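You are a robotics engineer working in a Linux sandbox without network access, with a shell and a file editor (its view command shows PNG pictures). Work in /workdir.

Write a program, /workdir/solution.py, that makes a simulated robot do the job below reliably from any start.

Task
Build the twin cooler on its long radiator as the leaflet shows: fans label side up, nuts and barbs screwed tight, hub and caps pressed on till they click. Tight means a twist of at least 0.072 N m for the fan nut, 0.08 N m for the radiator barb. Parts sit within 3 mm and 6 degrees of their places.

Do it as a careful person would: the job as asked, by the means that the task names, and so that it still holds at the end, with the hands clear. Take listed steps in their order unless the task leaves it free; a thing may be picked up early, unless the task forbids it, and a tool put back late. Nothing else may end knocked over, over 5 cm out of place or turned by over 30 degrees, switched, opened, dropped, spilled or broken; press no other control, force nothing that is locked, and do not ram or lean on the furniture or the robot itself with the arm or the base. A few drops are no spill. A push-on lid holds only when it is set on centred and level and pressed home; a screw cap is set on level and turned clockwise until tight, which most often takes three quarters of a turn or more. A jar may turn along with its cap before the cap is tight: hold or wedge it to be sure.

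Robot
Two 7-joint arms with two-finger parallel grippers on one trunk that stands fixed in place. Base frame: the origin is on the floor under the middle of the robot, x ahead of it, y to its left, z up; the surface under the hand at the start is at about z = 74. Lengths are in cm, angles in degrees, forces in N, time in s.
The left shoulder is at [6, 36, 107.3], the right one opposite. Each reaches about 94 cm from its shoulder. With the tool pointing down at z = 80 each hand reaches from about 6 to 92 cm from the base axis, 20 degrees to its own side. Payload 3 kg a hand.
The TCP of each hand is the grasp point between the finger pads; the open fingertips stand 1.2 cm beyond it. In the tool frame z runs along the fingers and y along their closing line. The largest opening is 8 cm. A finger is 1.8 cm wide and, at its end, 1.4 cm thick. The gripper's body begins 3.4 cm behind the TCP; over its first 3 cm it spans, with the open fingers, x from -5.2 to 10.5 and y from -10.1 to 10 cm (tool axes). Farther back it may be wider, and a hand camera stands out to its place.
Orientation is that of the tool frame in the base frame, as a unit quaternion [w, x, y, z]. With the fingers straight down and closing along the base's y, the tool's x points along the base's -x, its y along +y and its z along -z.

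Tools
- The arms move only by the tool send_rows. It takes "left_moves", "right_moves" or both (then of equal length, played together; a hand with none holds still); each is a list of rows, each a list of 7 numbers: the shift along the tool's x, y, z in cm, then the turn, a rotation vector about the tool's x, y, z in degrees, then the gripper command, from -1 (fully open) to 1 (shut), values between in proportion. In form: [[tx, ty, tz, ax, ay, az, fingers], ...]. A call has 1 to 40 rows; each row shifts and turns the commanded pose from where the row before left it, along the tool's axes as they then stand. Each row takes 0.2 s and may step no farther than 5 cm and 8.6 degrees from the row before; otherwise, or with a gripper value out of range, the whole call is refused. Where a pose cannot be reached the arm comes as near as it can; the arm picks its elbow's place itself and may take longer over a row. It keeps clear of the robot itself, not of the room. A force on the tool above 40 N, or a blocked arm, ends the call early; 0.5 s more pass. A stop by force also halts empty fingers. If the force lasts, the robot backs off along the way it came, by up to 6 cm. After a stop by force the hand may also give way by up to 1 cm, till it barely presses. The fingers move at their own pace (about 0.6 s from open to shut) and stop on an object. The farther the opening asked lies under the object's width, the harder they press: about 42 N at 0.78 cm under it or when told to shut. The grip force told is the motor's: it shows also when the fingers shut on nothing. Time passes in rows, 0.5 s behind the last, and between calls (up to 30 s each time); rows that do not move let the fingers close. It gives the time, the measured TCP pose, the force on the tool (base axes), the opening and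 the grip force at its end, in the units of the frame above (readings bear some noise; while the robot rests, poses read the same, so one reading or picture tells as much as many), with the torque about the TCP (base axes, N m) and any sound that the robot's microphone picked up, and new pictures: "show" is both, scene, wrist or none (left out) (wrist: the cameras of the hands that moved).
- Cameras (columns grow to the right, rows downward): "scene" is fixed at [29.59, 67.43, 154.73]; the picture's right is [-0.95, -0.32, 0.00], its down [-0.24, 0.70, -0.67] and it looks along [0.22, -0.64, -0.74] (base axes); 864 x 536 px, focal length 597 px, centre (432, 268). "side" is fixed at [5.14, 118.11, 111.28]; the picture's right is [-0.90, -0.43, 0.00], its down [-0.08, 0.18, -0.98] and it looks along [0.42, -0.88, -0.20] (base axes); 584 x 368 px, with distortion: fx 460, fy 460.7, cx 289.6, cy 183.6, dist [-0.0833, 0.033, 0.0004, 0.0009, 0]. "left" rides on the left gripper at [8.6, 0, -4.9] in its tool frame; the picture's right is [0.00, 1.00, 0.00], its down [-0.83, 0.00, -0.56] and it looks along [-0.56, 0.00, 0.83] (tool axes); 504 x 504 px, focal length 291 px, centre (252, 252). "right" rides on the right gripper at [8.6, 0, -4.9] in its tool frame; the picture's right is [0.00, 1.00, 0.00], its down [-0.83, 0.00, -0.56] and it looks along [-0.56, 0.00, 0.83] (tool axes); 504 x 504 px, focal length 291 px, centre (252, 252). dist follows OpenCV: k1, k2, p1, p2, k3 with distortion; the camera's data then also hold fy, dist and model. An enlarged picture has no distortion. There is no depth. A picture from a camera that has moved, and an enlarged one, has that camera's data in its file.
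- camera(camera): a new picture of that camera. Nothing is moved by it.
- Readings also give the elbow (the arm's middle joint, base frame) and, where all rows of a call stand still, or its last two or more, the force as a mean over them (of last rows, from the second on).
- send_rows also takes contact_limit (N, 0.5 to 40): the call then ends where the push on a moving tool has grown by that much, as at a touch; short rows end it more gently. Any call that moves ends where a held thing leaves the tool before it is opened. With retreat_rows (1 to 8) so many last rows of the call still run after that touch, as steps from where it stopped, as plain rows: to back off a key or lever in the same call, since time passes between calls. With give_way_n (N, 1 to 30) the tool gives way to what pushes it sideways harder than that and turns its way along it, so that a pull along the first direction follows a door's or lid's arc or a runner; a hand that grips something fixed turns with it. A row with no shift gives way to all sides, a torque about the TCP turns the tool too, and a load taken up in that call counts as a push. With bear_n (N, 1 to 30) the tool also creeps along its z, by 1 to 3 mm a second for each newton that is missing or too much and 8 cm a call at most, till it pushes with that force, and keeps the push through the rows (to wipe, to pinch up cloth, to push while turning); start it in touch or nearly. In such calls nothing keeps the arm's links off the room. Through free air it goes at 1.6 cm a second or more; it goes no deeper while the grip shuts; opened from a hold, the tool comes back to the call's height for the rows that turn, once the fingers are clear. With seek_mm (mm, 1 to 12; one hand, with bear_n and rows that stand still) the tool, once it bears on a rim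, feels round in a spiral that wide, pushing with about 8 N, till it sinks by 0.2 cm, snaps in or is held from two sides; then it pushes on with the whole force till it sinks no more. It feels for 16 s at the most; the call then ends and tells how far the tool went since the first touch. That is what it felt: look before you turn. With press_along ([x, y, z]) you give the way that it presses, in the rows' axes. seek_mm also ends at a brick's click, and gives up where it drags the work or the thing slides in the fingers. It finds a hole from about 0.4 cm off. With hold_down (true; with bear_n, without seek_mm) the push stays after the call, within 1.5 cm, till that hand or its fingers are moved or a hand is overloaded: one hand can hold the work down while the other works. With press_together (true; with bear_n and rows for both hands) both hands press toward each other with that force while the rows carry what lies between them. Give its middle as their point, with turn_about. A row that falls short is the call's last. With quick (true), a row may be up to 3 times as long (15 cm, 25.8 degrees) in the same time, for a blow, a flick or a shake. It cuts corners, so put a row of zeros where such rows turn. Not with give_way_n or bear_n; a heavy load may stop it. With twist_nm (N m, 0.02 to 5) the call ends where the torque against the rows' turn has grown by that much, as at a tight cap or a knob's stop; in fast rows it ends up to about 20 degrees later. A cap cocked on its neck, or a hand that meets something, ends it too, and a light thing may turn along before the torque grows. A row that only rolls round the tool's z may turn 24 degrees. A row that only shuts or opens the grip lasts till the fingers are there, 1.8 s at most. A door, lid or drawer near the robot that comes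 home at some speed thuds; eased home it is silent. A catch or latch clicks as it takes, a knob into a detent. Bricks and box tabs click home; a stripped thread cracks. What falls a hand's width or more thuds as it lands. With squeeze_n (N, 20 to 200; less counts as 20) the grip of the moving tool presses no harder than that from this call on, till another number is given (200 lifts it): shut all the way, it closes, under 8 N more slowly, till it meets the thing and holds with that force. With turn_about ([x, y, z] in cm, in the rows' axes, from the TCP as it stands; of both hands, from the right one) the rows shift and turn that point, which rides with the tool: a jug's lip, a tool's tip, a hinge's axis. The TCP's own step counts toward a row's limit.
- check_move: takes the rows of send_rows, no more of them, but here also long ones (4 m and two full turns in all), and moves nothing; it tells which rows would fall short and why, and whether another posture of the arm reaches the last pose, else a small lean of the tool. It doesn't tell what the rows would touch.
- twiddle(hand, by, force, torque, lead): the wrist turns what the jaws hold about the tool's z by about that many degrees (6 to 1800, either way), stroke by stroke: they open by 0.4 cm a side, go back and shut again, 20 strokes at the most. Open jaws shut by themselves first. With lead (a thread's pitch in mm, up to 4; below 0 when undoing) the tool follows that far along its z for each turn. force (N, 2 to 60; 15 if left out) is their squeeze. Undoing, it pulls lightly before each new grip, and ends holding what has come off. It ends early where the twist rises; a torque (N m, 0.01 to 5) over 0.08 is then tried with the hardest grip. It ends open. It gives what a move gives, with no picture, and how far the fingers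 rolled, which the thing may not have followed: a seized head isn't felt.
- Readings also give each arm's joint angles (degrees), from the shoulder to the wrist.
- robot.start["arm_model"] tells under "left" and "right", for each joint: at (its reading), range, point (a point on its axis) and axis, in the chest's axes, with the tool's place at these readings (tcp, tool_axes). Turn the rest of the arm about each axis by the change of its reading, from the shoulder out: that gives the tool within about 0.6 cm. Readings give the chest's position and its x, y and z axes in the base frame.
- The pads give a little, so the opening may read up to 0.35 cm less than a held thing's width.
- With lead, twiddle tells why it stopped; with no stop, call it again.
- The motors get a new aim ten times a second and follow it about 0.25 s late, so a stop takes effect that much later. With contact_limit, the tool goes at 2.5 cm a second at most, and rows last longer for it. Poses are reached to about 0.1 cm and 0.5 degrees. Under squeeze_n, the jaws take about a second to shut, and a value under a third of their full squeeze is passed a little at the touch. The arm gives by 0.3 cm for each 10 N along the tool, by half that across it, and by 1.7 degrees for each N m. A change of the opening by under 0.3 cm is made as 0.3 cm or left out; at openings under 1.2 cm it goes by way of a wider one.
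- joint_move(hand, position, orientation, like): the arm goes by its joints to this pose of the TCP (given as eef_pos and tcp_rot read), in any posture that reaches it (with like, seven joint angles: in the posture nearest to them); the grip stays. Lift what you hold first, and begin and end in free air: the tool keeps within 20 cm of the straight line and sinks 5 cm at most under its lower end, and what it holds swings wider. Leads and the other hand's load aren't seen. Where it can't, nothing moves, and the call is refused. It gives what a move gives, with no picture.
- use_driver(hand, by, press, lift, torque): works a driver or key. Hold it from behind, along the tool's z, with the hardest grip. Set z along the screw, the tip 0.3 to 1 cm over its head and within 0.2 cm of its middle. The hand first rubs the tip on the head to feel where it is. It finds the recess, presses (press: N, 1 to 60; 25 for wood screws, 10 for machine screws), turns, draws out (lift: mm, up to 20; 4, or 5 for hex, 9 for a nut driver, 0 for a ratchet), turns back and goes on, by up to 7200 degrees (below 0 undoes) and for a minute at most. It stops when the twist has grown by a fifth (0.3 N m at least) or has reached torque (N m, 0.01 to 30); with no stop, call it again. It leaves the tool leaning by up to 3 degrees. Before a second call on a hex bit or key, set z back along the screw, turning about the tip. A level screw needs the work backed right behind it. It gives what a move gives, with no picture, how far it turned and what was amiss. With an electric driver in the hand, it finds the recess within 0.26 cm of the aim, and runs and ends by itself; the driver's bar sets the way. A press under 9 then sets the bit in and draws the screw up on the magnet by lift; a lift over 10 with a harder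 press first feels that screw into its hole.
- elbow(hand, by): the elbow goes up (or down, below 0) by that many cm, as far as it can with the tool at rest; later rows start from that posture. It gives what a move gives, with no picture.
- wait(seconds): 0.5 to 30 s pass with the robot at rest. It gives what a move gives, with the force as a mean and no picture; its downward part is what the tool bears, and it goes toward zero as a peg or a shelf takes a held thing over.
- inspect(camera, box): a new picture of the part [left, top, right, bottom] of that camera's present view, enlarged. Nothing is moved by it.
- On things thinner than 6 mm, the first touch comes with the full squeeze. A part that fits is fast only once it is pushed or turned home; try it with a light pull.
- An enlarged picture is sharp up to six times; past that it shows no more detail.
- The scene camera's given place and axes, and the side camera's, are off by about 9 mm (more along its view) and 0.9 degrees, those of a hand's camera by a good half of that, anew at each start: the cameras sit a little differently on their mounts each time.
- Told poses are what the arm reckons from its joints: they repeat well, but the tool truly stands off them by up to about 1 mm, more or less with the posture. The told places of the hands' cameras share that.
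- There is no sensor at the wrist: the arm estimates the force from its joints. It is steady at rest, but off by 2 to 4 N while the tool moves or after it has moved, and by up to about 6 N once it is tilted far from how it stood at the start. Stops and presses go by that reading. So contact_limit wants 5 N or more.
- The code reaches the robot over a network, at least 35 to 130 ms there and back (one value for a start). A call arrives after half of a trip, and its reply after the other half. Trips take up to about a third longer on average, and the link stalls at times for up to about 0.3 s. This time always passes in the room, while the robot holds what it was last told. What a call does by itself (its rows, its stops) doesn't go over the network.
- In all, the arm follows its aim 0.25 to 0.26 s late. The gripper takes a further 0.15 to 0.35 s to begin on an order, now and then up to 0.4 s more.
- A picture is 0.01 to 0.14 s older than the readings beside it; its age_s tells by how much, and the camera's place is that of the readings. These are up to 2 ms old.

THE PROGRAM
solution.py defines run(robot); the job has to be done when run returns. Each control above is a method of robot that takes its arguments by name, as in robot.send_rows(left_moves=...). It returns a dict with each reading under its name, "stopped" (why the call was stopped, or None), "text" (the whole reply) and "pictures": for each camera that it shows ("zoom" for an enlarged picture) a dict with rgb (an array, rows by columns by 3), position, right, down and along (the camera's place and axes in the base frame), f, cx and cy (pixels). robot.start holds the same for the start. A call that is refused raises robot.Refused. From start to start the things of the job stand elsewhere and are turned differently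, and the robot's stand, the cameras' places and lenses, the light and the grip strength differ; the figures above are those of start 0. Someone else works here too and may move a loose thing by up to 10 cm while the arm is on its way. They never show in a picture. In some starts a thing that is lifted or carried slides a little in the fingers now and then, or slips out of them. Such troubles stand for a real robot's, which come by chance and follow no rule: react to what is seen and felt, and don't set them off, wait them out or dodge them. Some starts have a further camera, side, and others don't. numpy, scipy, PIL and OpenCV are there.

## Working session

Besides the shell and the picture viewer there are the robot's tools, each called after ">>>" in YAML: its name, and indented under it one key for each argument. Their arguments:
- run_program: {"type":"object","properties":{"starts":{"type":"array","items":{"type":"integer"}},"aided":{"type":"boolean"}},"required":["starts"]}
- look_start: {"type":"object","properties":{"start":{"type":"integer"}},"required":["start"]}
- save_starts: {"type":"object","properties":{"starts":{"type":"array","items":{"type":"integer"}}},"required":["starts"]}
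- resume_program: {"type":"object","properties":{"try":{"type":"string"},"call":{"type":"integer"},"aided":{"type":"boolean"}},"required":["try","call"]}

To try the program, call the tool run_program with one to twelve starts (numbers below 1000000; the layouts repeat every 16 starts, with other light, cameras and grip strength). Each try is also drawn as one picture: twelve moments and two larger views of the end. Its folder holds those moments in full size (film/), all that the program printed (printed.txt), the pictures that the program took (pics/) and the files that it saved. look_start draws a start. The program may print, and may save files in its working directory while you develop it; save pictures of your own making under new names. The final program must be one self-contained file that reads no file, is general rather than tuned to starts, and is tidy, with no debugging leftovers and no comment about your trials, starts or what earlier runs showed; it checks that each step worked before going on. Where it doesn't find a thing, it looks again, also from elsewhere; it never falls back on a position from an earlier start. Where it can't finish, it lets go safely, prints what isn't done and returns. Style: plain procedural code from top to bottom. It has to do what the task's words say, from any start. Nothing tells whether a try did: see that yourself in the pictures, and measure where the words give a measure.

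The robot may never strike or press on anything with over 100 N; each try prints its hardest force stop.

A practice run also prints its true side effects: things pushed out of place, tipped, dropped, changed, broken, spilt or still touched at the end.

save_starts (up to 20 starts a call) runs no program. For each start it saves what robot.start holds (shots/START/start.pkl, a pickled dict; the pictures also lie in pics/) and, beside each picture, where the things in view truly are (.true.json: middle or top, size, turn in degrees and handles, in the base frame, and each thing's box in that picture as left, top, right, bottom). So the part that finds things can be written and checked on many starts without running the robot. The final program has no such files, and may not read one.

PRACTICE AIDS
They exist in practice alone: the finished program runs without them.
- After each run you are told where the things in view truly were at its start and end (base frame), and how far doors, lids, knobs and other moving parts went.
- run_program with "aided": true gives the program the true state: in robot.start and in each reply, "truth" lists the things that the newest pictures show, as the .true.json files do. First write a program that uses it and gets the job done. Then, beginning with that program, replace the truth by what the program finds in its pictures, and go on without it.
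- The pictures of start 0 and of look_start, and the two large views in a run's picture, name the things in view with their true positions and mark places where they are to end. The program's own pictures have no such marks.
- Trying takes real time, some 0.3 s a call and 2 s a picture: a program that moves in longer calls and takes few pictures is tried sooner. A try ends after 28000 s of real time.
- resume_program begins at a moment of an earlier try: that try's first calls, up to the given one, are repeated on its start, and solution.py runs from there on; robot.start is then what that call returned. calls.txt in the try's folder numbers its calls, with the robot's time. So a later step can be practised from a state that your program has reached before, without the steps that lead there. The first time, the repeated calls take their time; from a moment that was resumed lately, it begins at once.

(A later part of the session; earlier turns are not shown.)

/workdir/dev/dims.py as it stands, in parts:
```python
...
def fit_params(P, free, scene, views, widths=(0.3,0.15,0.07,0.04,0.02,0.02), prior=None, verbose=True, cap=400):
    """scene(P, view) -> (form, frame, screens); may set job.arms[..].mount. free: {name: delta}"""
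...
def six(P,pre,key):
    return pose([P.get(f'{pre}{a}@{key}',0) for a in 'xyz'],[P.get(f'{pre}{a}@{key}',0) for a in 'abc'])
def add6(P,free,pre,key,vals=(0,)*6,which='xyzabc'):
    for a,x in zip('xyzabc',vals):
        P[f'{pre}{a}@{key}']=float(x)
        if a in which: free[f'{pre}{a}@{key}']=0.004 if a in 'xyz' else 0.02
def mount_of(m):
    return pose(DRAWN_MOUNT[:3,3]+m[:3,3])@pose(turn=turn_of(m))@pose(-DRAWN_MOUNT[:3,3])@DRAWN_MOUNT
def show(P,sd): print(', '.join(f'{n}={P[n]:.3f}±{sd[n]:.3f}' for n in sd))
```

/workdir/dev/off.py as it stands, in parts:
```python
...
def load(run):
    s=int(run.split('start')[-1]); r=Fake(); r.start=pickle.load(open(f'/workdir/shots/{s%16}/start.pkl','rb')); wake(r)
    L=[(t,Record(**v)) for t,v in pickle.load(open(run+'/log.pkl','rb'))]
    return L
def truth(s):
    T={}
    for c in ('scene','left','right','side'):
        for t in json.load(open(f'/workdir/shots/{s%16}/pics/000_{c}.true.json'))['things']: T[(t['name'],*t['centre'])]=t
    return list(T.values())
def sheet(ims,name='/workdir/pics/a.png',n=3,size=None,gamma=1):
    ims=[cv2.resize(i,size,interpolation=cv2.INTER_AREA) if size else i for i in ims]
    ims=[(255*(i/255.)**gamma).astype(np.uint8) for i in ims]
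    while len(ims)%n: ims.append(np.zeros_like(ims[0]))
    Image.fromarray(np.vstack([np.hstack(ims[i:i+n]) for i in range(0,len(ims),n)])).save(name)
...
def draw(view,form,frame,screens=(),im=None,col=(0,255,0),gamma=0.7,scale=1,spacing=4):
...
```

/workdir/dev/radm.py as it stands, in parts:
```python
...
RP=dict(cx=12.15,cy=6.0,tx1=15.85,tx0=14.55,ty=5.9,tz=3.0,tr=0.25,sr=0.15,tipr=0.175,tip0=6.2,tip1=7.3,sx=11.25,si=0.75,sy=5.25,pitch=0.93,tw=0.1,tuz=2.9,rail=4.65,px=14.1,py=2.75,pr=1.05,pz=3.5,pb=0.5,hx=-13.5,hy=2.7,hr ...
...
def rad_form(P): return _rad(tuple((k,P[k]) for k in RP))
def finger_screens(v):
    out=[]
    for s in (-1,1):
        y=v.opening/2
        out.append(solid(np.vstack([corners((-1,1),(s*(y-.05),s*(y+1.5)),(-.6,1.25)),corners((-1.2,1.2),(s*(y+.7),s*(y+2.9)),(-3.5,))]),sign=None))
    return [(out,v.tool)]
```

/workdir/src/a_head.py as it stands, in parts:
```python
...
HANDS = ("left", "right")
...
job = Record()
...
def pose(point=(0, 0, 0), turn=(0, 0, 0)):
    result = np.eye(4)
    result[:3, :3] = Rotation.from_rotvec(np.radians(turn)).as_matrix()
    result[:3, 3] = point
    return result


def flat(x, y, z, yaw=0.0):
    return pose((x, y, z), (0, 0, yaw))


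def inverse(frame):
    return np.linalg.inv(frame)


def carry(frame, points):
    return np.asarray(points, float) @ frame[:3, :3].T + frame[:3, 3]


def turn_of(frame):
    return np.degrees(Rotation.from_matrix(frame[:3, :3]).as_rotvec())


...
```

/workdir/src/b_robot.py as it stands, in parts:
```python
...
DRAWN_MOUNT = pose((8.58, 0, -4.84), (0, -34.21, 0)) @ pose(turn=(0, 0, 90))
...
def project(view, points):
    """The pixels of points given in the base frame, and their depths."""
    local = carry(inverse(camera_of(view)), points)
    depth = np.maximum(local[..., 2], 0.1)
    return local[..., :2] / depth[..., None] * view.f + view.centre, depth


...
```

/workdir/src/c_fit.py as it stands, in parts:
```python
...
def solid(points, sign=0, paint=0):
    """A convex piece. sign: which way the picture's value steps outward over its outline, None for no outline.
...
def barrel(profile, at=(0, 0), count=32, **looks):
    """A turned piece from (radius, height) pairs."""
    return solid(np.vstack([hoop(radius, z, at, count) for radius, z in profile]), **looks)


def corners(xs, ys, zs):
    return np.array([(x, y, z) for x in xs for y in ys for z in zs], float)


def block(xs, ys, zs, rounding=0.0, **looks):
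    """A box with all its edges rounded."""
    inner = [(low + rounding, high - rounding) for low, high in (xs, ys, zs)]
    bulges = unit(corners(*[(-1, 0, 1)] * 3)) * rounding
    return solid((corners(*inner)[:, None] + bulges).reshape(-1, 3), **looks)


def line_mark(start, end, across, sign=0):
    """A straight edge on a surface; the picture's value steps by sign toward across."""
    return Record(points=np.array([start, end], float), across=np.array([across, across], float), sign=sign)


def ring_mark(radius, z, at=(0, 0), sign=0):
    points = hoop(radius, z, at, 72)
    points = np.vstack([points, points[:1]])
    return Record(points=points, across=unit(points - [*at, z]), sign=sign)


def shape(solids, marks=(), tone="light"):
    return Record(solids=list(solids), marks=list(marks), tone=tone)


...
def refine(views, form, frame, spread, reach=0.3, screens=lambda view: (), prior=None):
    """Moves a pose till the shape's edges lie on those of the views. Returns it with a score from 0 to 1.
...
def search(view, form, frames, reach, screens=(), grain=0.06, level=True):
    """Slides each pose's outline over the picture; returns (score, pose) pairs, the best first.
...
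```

View /workdir/pics/a.png

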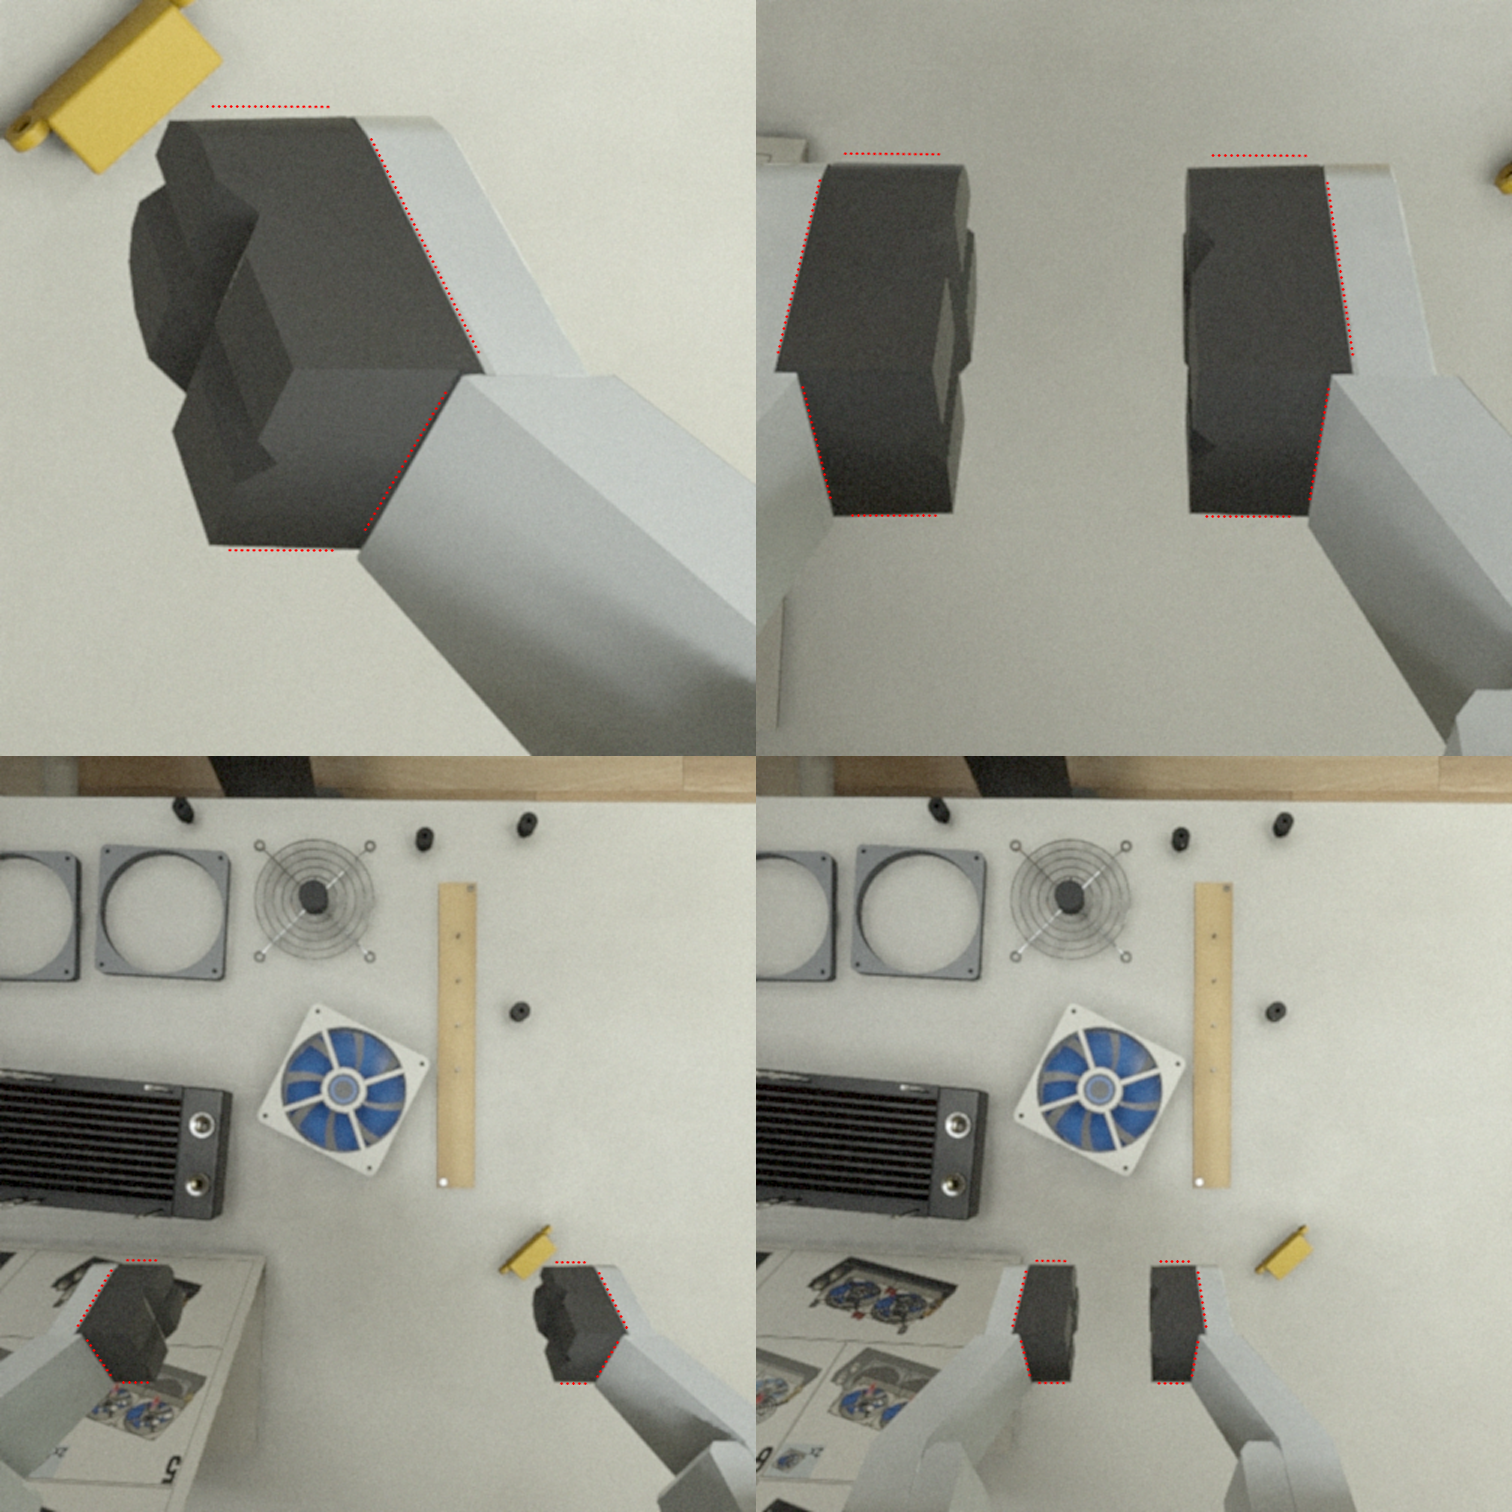

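```bash
cd /workdir; cat > dev/padm.py <<'E'
import functools
LINES=[((0.72,0.1,1.14),(0.72,0.88,1.14),(0,0,1),1),
((0.87,0.955,0.85),(0.88,0.93,-0.42),(0,1,0),1),
((0.75,0.81,-0.5),(-0.8,0.82,-0.47),(0,1,0),1),
((-0.93,0.1,-0.45),(-0.93,0.72,-0.47),(-1,0,0),1),
((-0.95,0.85,-0.6),(-0.95,1.55,-2.4),(0,-1,0),0),
((0.9,1.55,-0.6),(0.95,2.3,-1.8),(0,1,0),0),
((0.9,1.39,0.85),(0.9,1.39,-0.4),(0,1,0),0)]
FP={f'l{i}{e}{a}':LINES[i][k][j] for i in range(len(LINES)) for k,e in enumerate('pq') for j,a in enumerate('xyz')}
@functools.lru_cache(400)
def _pad(items,op,n):
    p=dict(items); M=[]
    for s in (-1,1):
        for i in range(n):
            a,b=[[p[f'l{i}{e}{c}'] for c in 'xyz'] for e in 'pq']; ac,sg=LINES[i][2:]
            M.append(line_mark((a[0],s*(op/2+a[1]),a[2]),(b[0],s*(op/2+b[1]),b[2]),(ac[0],s*ac[1],ac[2]),sg))
    return shape([],M)
def pad_form(P,v,n=7): return _pad(tuple((k,P[k]) for k in FP),min(v.opening,8.0),n)
def pad_mount(V,P=FP,n=4):
    h=V[0].hand; job.arms[h].mount=DRAWN_MOUNT
    W=[Record(**{**vars(v),'tool':np.eye(4)}) for v in V]
    wide=[w for w in W if w.f<400]
    at=DRAWN_MOUNT[:3,3]
    fr=[pose(at+(np.zeros(3)-at)*k)@pose() for k in np.arange(0.9,1.11,0.02)]
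    res=search(wide[0],pad_form(P,wide[0],4),fr,1.3,grain=0.05,level=False)
    def form(v):
        f=pad_form(P,v,n); return shape([],[Record(points=m.points-at,across=m.across,sign=m.sign) for m in f.marks])
    F,sc=refine(W,form,res[0][1]@pose(at),[.5,.5,.5,.4,.4,.4],0.2,prior=pose(at))
    job.arms[h].mount=inverse(F@pose(-at))@DRAWN_MOUNT
    return sc,res[0][0]
def mount6(h):
    m=job.arms[h].mount; return np.r_[m[:3,3]-DRAWN_MOUNT[:3,3],turn_of(m@inverse(DRAWN_MOUNT))]
E
cat > /tmp/t.py <<'E'
exec(open('dev/off.py').read()); exec(open('dev/dims.py').read()); exec(open('dev/padm.py').read())
M={}; ims=[]
for s in (0,1,2,3,7,9,11,12,13):
    L=load(f'runs/007_start{s}')
    for h in HANDS:
        V=[v for tag,v in L if tag.startswith('finger') and v.hand==h]
        sc=pad_mount(V); M[h[0]+str(s)]=mount6(h); print(s,h,np.round(sc,2),mount6(h))
        ims.append(draw(V[2],pad_form(FP,V[2]),V[2].tool))
pickle.dump(M,open('/tmp/M0.pkl','wb'))
sheet(ims[:8],n=4,size=(400,400))
E
python3 /tmp/t.py
```

```text
0 left [0.7  0.87] [-0.34  0.34  0.   -0.28 -0.57 -0.59]
0 right [0.63 0.81] [-0.03 -0.13  0.39 -0.22  0.18 -0.27]
1 left [0.74 0.87] [ 0.59  0.17 -0.31 -0.15  0.4  -0.66]
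1 right [0.7  0.85] [-0.3  -0.04  0.11  0.43  0.47 -0.05]
2 left [0.69 0.69] [-0.12 -0.42  0.42  0.42  0.36 -0.4 ]
2 right [0.73 0.83] [ 0.22 -0.28 -0.45 -0.04 -0.53  0.46]
3 left [0.45 0.59] [ 0.55  0.6  -0.38  2.47 -1.46  3.31]
3 right [0.68 0.82] [-0.33 -0.19 -0.09  0.35 -0.68  0.19]
7 left [0.71 0.79] [-0.11 -0.11  0.41 -0.69  0.9   0.12]
7 right [0.68 0.82] [-0.15 -0.07  0.21 -0.33  0.31  0.32]
9 left [0.72 0.86] [ 0.65  0.7  -0.06 -0.09  0.15 -0.32]
9 right [0.73 0.78] [ 1.03  0.28 -0.53  0.    0.01 -0.04]
11 left [0.72 0.88] [-0.15 -0.23 -0.22 -0.29 -0.65 -0.58]
11 right [0.73 0.85] [-0.34  0.27 -0.04 -0.04 -0.44  0.35]
12 left [0.74 0.86] [-0.11  0.03 -0.38  0.21 -0.52  0.34]
12 right [0.68 0.81] [ 0.5  -0.31 -0.31 -0.02 -0.39  0.14]
13 left [0.72 0.86] [-0.14 -0.03  0.26 -0.15  0.32 -0.02]
13 right [0.74 0.8 ] [ 1.04  0.18 -0.53 -0.12  0.46  0.26]
```

View /workdir/pics/a.png

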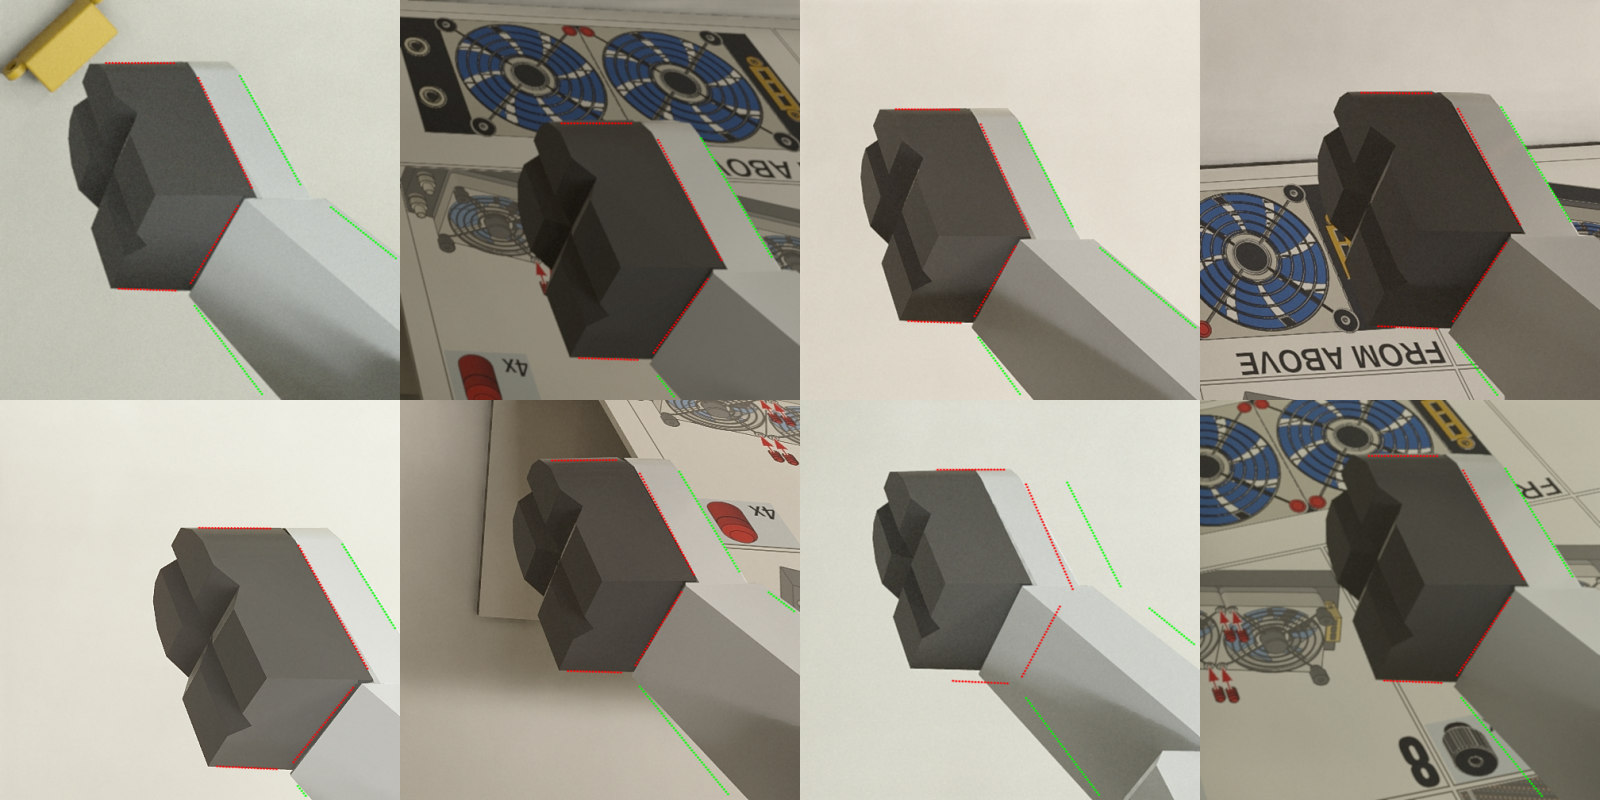

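```bash
cd /workdir; cat > /tmp/t.py <<'E'
exec(open('dev/off.py').read()); exec(open('dev/dims.py').read()); exec(open('dev/radm.py').read())
M=pickle.load(open('/tmp/M0.pkl','rb'))
P=dict(RP); P.update(px=14.2,py=2.8,tip1=7.35,tuz=2.95); free={}; V=[]
for s in (0,2):
    L=load(f'runs/007_start{s}')
    t=[t for t in truth(s) if 'long' in t['name']][0]
    for tag,v in L:
        if tag.startswith('rad'): v.key=str(s); v.hkey=v.hand[0]+str(s); v.t=t; V.append(v)
    for h in 'lr': add6(P,free,'m',h+str(s),M[h+str(s)]); add6(P,free,'r',h+str(s))
def scene(P,v):
    job.arms[v.hand].mount=mount_of(six(P,'m',v.hkey)); t=v.t
    return rad_form(P),flat(t['centre'][0],t['centre'][1],74,t['yaw'])@flat(-0.65,0,0)@six(P,'r',v.hkey),finger_screens(v)
prior={n:(0.1 if n[1] in 'xyz' else 0.3) for n in free}
P,sd=fit_params(P,free,scene,V,widths=(0.3,0.2),prior=prior)
for n in RP:
    if n not in ('sx','si','sy','cx'): free[n]=0.006
P,sd=fit_params(P,free,scene,V,widths=(0.3,0.2,0.12,0.08,0.04,0.03),prior=prior); show(P,sd)
pickle.dump(P,open('/tmp/P.pkl','wb'))
sheet([draw(v,*scene(P,v)) for v in V[1::8]],n=3)
E
time python3 /tmp/t.py
```

```text
w 0.3 score 0.658 n 95854 maxstep 226.18
w 0.2 score 0.617 n 95711 maxstep 30.65
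w 0.3 score 0.717 n 95660 maxstep 35.69
w 0.2 score 0.658 n 71025 maxstep 93.06
w 0.12 score 0.480 n 31460 maxstep 40.40
w 0.08 score 0.530 n 95226 maxstep 72.65
w 0.04 score 0.471 n 31394 maxstep 56.05
w 0.03 score 0.509 n 95229 maxstep 63.13
mx@l0=-0.327±0.005, my@l0=0.385±0.007, mz@l0=-0.131±0.007, ma@l0=-0.079±0.010, mb@l0=-0.509±0.010, mc@l0=-0.547±0.022, rx@l0=0.202±0.004, ry@l0=-0.125±0.003, rz@l0=-0.042±0.005, ra@l0=-0.618±0.023, rb@l0=-0.184±0.017, rc@l0=0.263±0.023, mx@r0=-0.063±0.006, my@r0=-0.175±0.007, mz@r0=0.258±0.007, ma@r0=-0.427±0.011, mb@r0=0.466±0.012, mc@r0=-0.284±0.024, rx@r0=0.176±0.004, ry@r0=0.019±0.003, rz@r0=-0.005±0.004, ra@r0=-0.495±0.025, rb@r0=-0.213±0.018, rc@r0=-0.080±0.025, mx@l2=0.384±0.006, my@l2=-0.201±0.007, mz@l2=-0.318±0.007, ma@l2=0.459±0.011, mb@l2=-0.034±0.011, mc@l2=0.743±0.026, rx@l2=0.267±0.005, ry@l2=-0.251±0.003, rz@l2=1.076±0.004, ra@l2=-2.783±0.027, rb@l2=0.222±0.020, rc@l2=-0.837±0.026, mx@r2=0.219±0.006, my@r2=-0.337±0.006, mz@r2=-0.450±0.006, ma@r2=-0.103±0.010, mb@r2=-0.359±0.011, mc@r2=0.213±0.021, rx@r2=-0.042±0.004, ry@r2=0.186±0.003, rz@r2=0.026±0.004, ra@r2=-0.736±0.026, rb@r2=0.007±0.017, rc@r2=0.084±0.022, cy=5.965±0.001, tx1=15.812±0.004, tx0=14.633±0.004, ty=5.971±0.003, tz=2.989±0.006, tr=0.381±0.009, sr=0.151±0.001, tipr=0.162±0.001, tip0=6.031±0.009, tip1=7.214±0.007, pitch=0.942±0.000, tw=0.113±0.000, tuz=2.771±0.002, rail=4.653±0.001, px=14.375±0.003, py=2.617±0.002, pr=1.008±0.001, pz=3.056±0.004, pb=0.508±0.001, hx=-13.505±0.006, hy=2.700±0.006, hr=0.137±0.005, hz=3.425±0.017, gx=12.203±0.002
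real	2m24.467s
user	3m15.572s
sys	0m0.895s
```

View /workdir/pics/a.png

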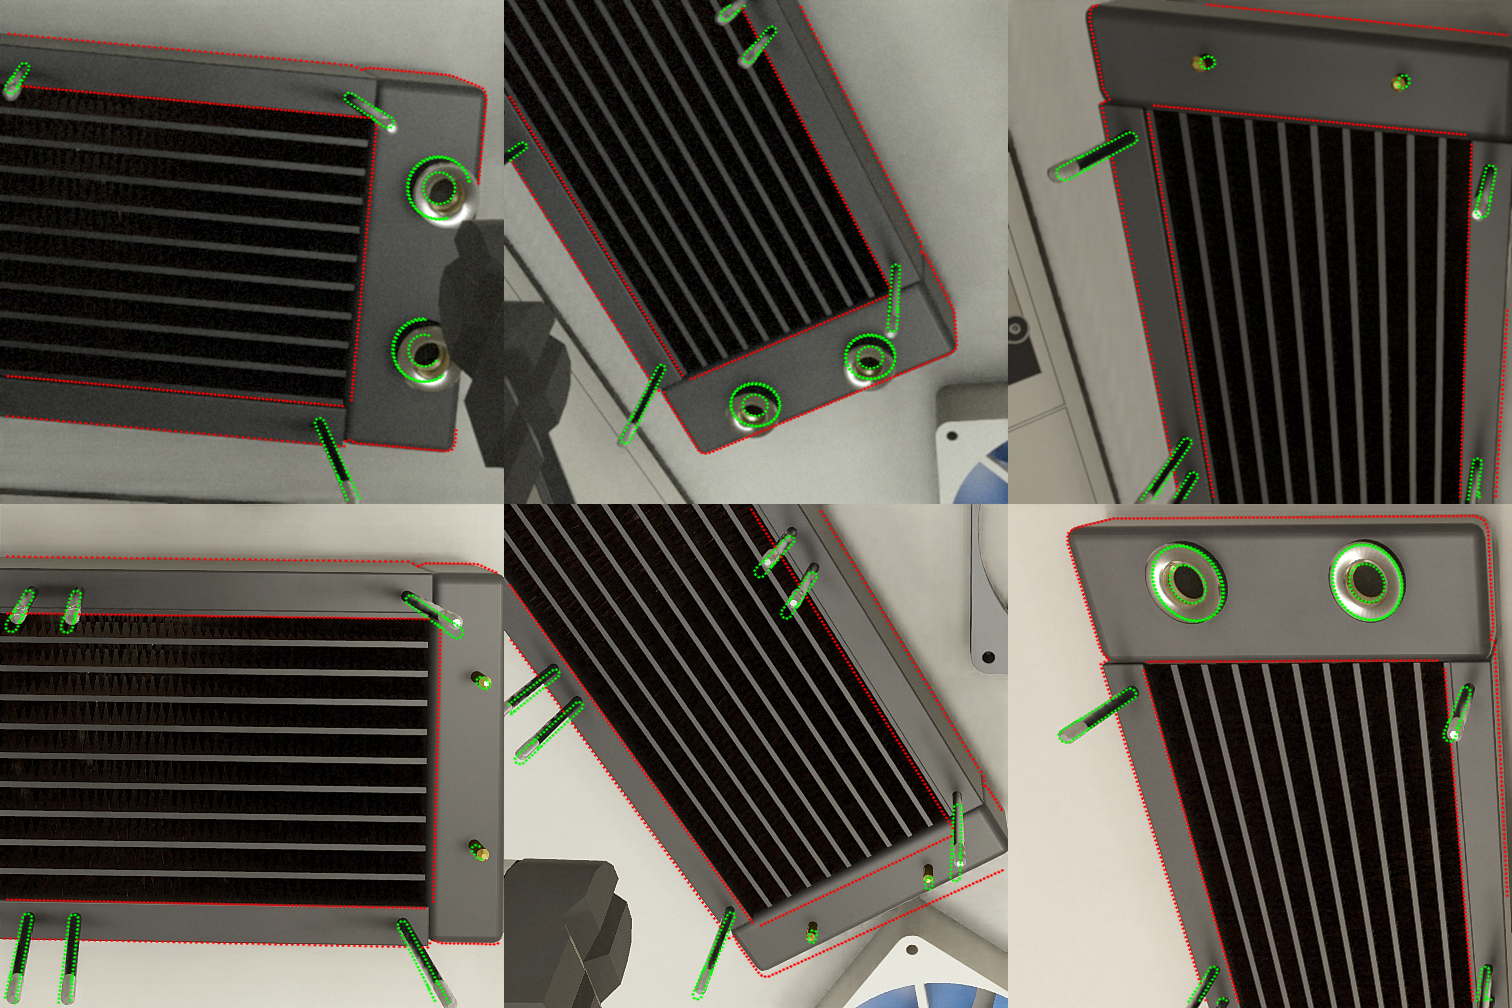

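```bash
cd /workdir; cat >> dev/off.py <<'E'
def rect(view,frame,xs,ys,z,res=40,gamma=0.6,grid=1):
    X,Y=np.meshgrid(np.arange(xs[0],xs[1],1/res)+.5/res,np.arange(ys[1],ys[0],-1/res)-.5/res)
    px,_=project(view,carry(frame,np.dstack([X,Y,np.full_like(X,z)])))
    im=cv2.remap(view.rgb,px.astype(np.float32),None,cv2.INTER_CUBIC); im=(255*(im/255.)**gamma).astype(np.uint8)
    if grid:
        for x in np.arange(np.ceil(xs[0]/grid)*grid,xs[1],grid):
            for y in np.arange(np.ceil(ys[0]/grid)*grid,ys[1],grid):
                cv2.drawMarker(im,(int((x-xs[0])*res),int((ys[1]-y)*res)),(0,255,0) if abs(x*y)>1e-6 else (255,0,255),cv2.MARKER_CROSS,5,1)
    return im
E
cat > /tmp/t.py <<'E'
exec(open('dev/off.py').read()); exec(open('dev/dims.py').read()); exec(open('dev/radm.py').read())
M=pickle.load(open('/tmp/M0.pkl','rb'))
s=2
L=load(f'runs/007_start{s}'); t=[t for t in truth(s) if 'long' in t['name']][0]
for h in HANDS: job.arms[h].mount=mount_of(pose(M[h[0]+str(s)][:3],M[h[0]+str(s)][3:]))
F=flat(t['centre'][0],t['centre'][1],74,t['yaw'])@flat(-0.65,0,0)
R=[v for tag,v in L if tag=='radz' and v.hand=='right']; Lf=[v for tag,v in L if tag=='radz' and v.hand=='left']
sheet([rect(v,F,(8,17),(-7,7),3) for v in R[:5]]+[rect(v,F,(-17,-8),(-7,7),3) for v in Lf[:5]],n=5)
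E
time python3 /tmp/t.py
```

```text
real	0m1.411s
user	0m1.538s
sys	0m0.079s
```

View /workdir/pics/a.png

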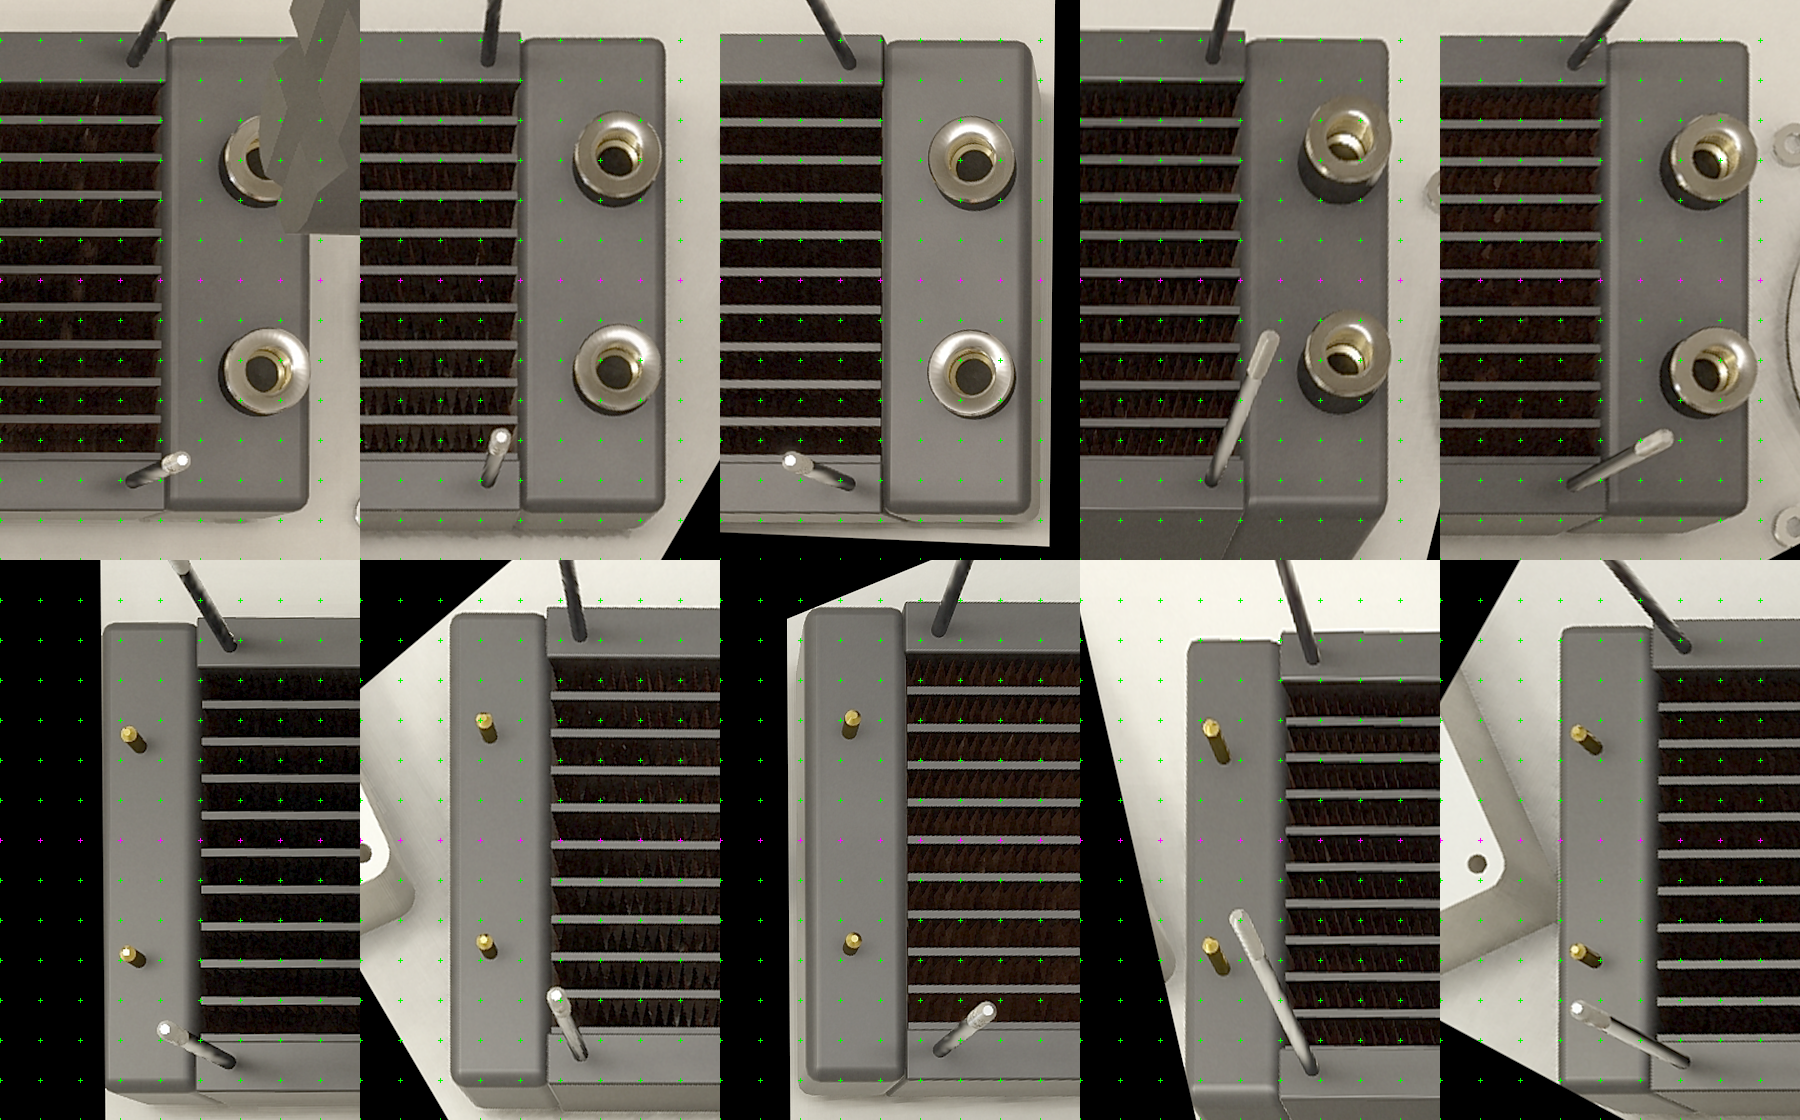

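```bash
cd /workdir; cat > dev/radm.py <<'E'
import functools
RP=dict(cx=12.2,cy=6.0,tx1=15.8,tx0=14.6,ty=5.9,tz=3.0,tr=0.3,sr=0.15,tipr=0.175,tip0=6.3,tip1=7.35,sx=11.25,si=0.75,sy=5.25,pitch=0.935,tw=0.11,tuz=2.85,px=14.0,py=2.6,pr=1.05,pz=3.65,pb=0.5,hx=-13.4,hy=2.7,hr=0.17,hz=3.8,gx=12.2,fine=0)
@functools.lru_cache(200)
def _rad(items):
    p=Record(**dict(items))
    S=[block((p.cx,p.tx1),(-p.ty,p.ty),(3-p.tz,p.tz),p.tr,sign=1,paint=1),block((-p.tx0,-p.cx),(-p.ty,p.ty),(3-p.tz,p.tz),p.tr,sign=1,paint=1),block((-p.cx,p.cx),(-5,5),(0.3,2.6),sign=None,paint=1)]
    S+=[block((-p.cx,p.cx),sorted((s*4.7,s*p.cy)),(0,3),0.05,sign=1,paint=1) for s in(-1,1)]
    k=2
    for x in (-p.sx,-p.si,p.si,p.sx):
        for y in (-p.sy,p.sy):
            S+=[barrel([(p.sr,3),(p.sr,p.tip0)],(x,y),16,paint=k),barrel([(p.tipr,p.tip0),(p.tipr,p.tip1-0.1),(0.1,p.tip1)],(x,y),16,paint=k)]; k+=1
    M=[]
    for s in (-1,1):
        S+=[barrel([(p.pr,3),(p.pr,p.pz)],(p.px,s*p.py),paint=20+s),barrel([(p.hr,3),(p.hr,p.hz-0.07),(p.hr-0.07,p.hz)],(p.hx,s*p.hy),16,paint=30+s)]
        M+=[ring_mark(p.pb,p.pz,(p.px,s*p.py)),ring_mark(p.pr,p.pz,(p.px,s*p.py),-1)]
        if p.fine:
          for i in range(-4,5): M.append(line_mark((-11.8,i*p.pitch+s*p.tw,p.tuz),(11.8,i*p.pitch+s*p.tw,p.tuz),(0,s,0),-1))
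    return shape(S,M)
def rad_form(P): return _rad(tuple((k,P[k]) for k in RP))
def finger_screens(v):
    out=[]
    for s in (-1,1):
        y=v.opening/2
        out.append(solid(np.vstack([corners((-1,1),(s*(y-.05),s*(y+1.5)),(-.6,1.25)),corners((-1.2,1.2),(s*(y+.7),s*(y+2.9)),(-3.5,))]),sign=None))
    return [(out,v.tool)]
E
cat > /tmp/t.py <<'E'
exec(open('dev/off.py').read()); exec(open('dev/dims.py').read()); exec(open('dev/radm.py').read())
M=pickle.load(open('/tmp/M0.pkl','rb'))
P=dict(RP); free={}; V=[]
for s in (0,2):
    L=load(f'runs/007_start{s}')
    t=[t for t in truth(s) if 'long' in t['name']][0]
    for tag,v in L:
        if tag.startswith('rad'): v.key=str(s); v.hkey=v.hand[0]+str(s); v.t=t; V.append(v)
    for h in 'lr': add6(P,free,'m',h+str(s),M[h+str(s)]); add6(P,free,'r',h+str(s))
def scene(P,v):
    job.arms[v.hand].mount=mount_of(six(P,'m',v.hkey)); t=v.t
    return rad_form(P),flat(t['centre'][0],t['centre'][1],74,t['yaw'])@flat(-0.6,0,0)@six(P,'r',v.hkey),finger_screens(v)
prior={n:(0.1 if n[1] in 'xyz' else 0.3) for n in free}
P,sd=fit_params(P,free,scene,V,widths=(0.8,0.5,0.3,0.2,0.1),prior=prior)
P['fine']=1
for n in RP:
    if n not in ('sx','si','sy','cx','gx','fine'): free[n]=0.006
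P,sd=fit_params(P,free,scene,V,widths=(0.15,0.12,0.08,0.04,0.03),prior=prior); show(P,sd)
pickle.dump(P,open('/tmp/P.pkl','wb'))
sheet([draw(v,*scene(P,v)) for v in V[1::8]],n=3)
E
time python3 /tmp/t.py
```

```text
w 0.8 score 0.728 n 23690 maxstep 49.42
w 0.5 score 0.683 n 23785 maxstep 15.50
w 0.3 score 0.633 n 23782 maxstep 30.18
w 0.2 score 0.591 n 23742 maxstep 12.66
w 0.1 score 0.510 n 23742 maxstep 5.91
w 0.15 score 0.699 n 87358 maxstep 31.86
w 0.12 score 0.684 n 87213 maxstep 10.58
w 0.08 score 0.686 n 87203 maxstep 6.51
w 0.04 score 0.697 n 87202 maxstep 18.77
w 0.03 score 0.703 n 87213 maxstep 12.86
mx@l0=-0.322±0.005, my@l0=0.379±0.006, mz@l0=-0.098±0.006, ma@l0=-0.180±0.009, mb@l0=-0.562±0.010, mc@l0=-0.384±0.019, rx@l0=0.105±0.004, ry@l0=-0.048±0.003, rz@l0=0.004±0.004, ra@l0=-0.186±0.023, rb@l0=-0.128±0.017, rc@l0=0.090±0.020, mx@r0=-0.097±0.005, my@r0=-0.131±0.006, mz@r0=0.380±0.006, ma@r0=-0.378±0.011, mb@r0=0.411±0.011, mc@r0=-0.222±0.022, rx@r0=0.109±0.004, ry@r0=0.079±0.003, rz@r0=-0.038±0.004, ra@r0=-0.115±0.023, rb@r0=-0.107±0.017, rc@r0=-0.139±0.022, mx@l2=-0.120±0.005, my@l2=-0.375±0.005, mz@l2=0.611±0.005, ma@l2=0.569±0.009, mb@l2=-0.346±0.009, mc@l2=-0.167±0.017, rx@l2=0.009±0.004, ry@l2=0.024±0.003, rz@l2=-0.128±0.004, ra@l2=-0.120±0.022, rb@l2=0.029±0.015, rc@l2=-0.059±0.018, mx@r2=0.227±0.006, my@r2=-0.334±0.006, mz@r2=-0.417±0.006, ma@r2=-0.124±0.010, mb@r2=-0.395±0.011, mc@r2=0.263±0.020, rx@r2=-0.057±0.004, ry@r2=0.210±0.003, rz@r2=0.010±0.004, ra@r2=0.090±0.023, rb@r2=0.127±0.017, rc@r2=0.097±0.021, cy=5.897±0.001, tx1=15.785±0.004, tx0=14.569±0.003, ty=5.900±0.003, tz=2.947±0.006, tr=0.307±0.010, sr=0.137±0.001, tipr=0.165±0.001, tip0=6.189±0.009, tip1=7.251±0.006, pitch=0.939±0.000, tw=0.111±0.000, tuz=2.811±0.002, px=14.037±0.003, py=2.587±0.002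, pr=0.933±0.002, pz=3.615±0.004, pb=0.675±0.002, hx=-13.488±0.004, hy=2.656±0.005, hr=0.161±0.003, hz=3.693±0.014
real	2m0.393s
user	2m2.342s
sys	0m0.712s
```

View /workdir/pics/a.png

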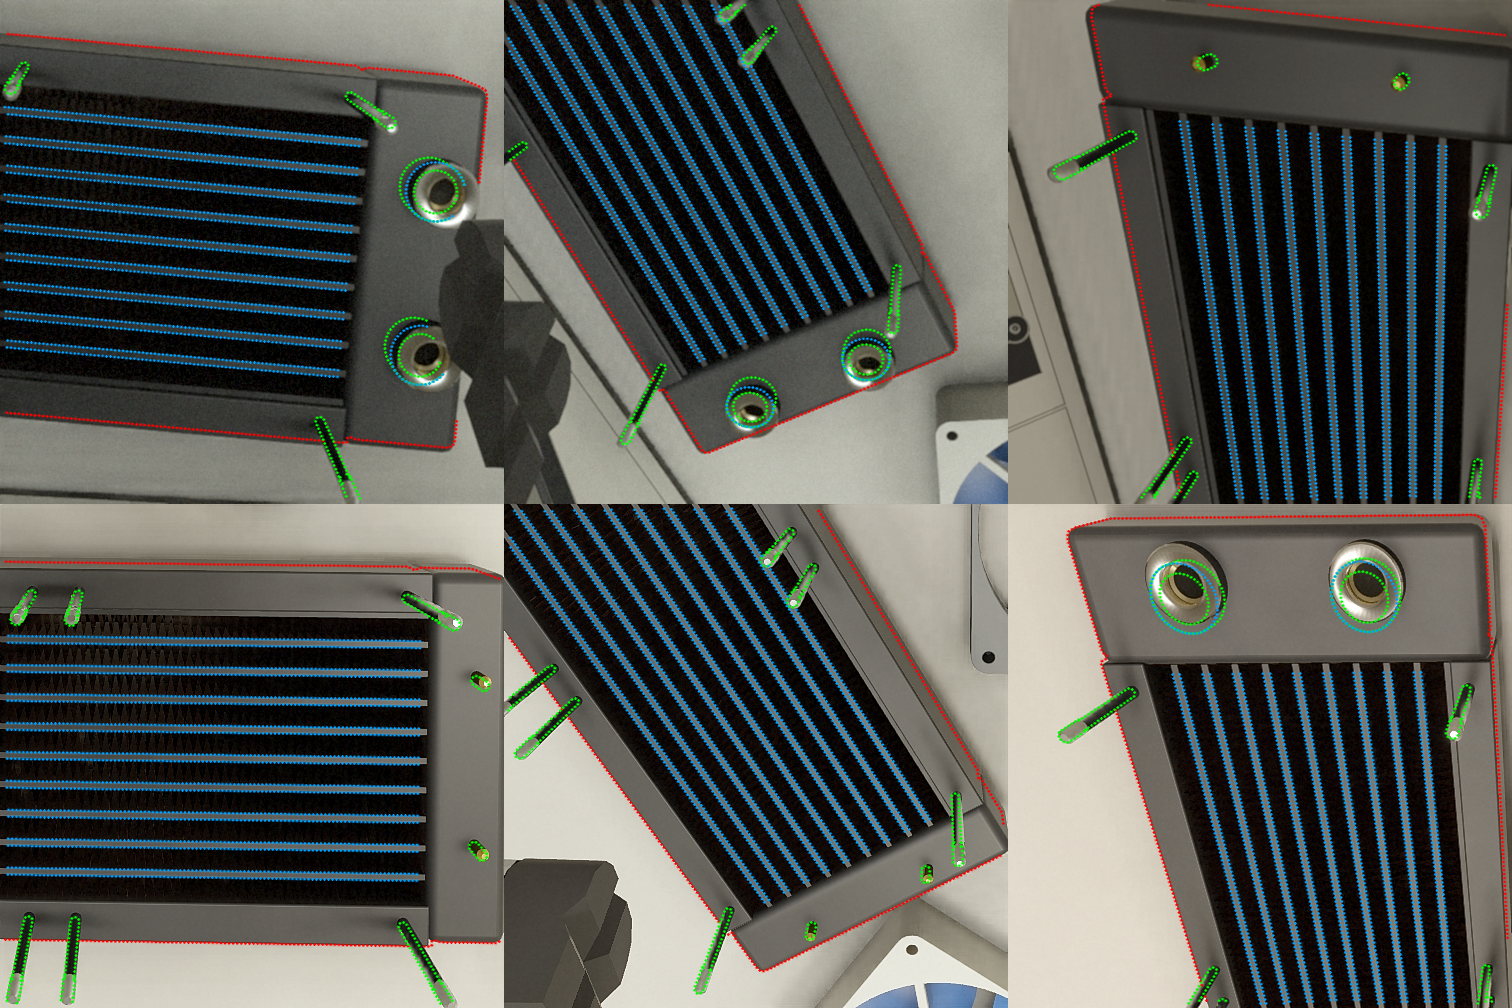

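```bash
cd /workdir; cat > /tmp/t.py <<'E'
exec(open('dev/off.py').read()); exec(open('dev/dims.py').read()); exec(open('dev/radm.py').read())
P=pickle.load(open('/tmp/P.pkl','rb'))
s=2
L=load(f'runs/007_start{s}'); t=[t for t in truth(s) if 'long' in t['name']][0]
for h in HANDS: job.arms[h].mount=mount_of(six(P,'m',h[0]+'2'))
F={h:flat(t['centre'][0],t['centre'][1],74,t['yaw'])@flat(-0.6,0,0)@six(P,'r',h[0]+'2') for h in HANDS}
R=[v for tag,v in L if tag=='radz' and v.hand=='right']; Lf=[v for tag,v in L if tag=='radz' and v.hand=='left']
ims=[rect(v,F['right'],(12.5,16),(-4.35,-0.85),3.8,res=80,grid=0.5) for v in R]
ims+=[rect(v,F['left'],(-14.5,-12.5),(-3.7,-1.7),3.8,res=140,grid=0.25) for v in Lf]
ims+=[rect(v,F['left'],(-12.25,-10.25),(-6.25,-4.25),7.3,res=140,grid=0.25) for v in Lf]
sheet(ims,n=6)
E
time python3 /tmp/t.py
```

```text
real	0m0.951s
user	0m1.064s
sys	0m0.079s
```

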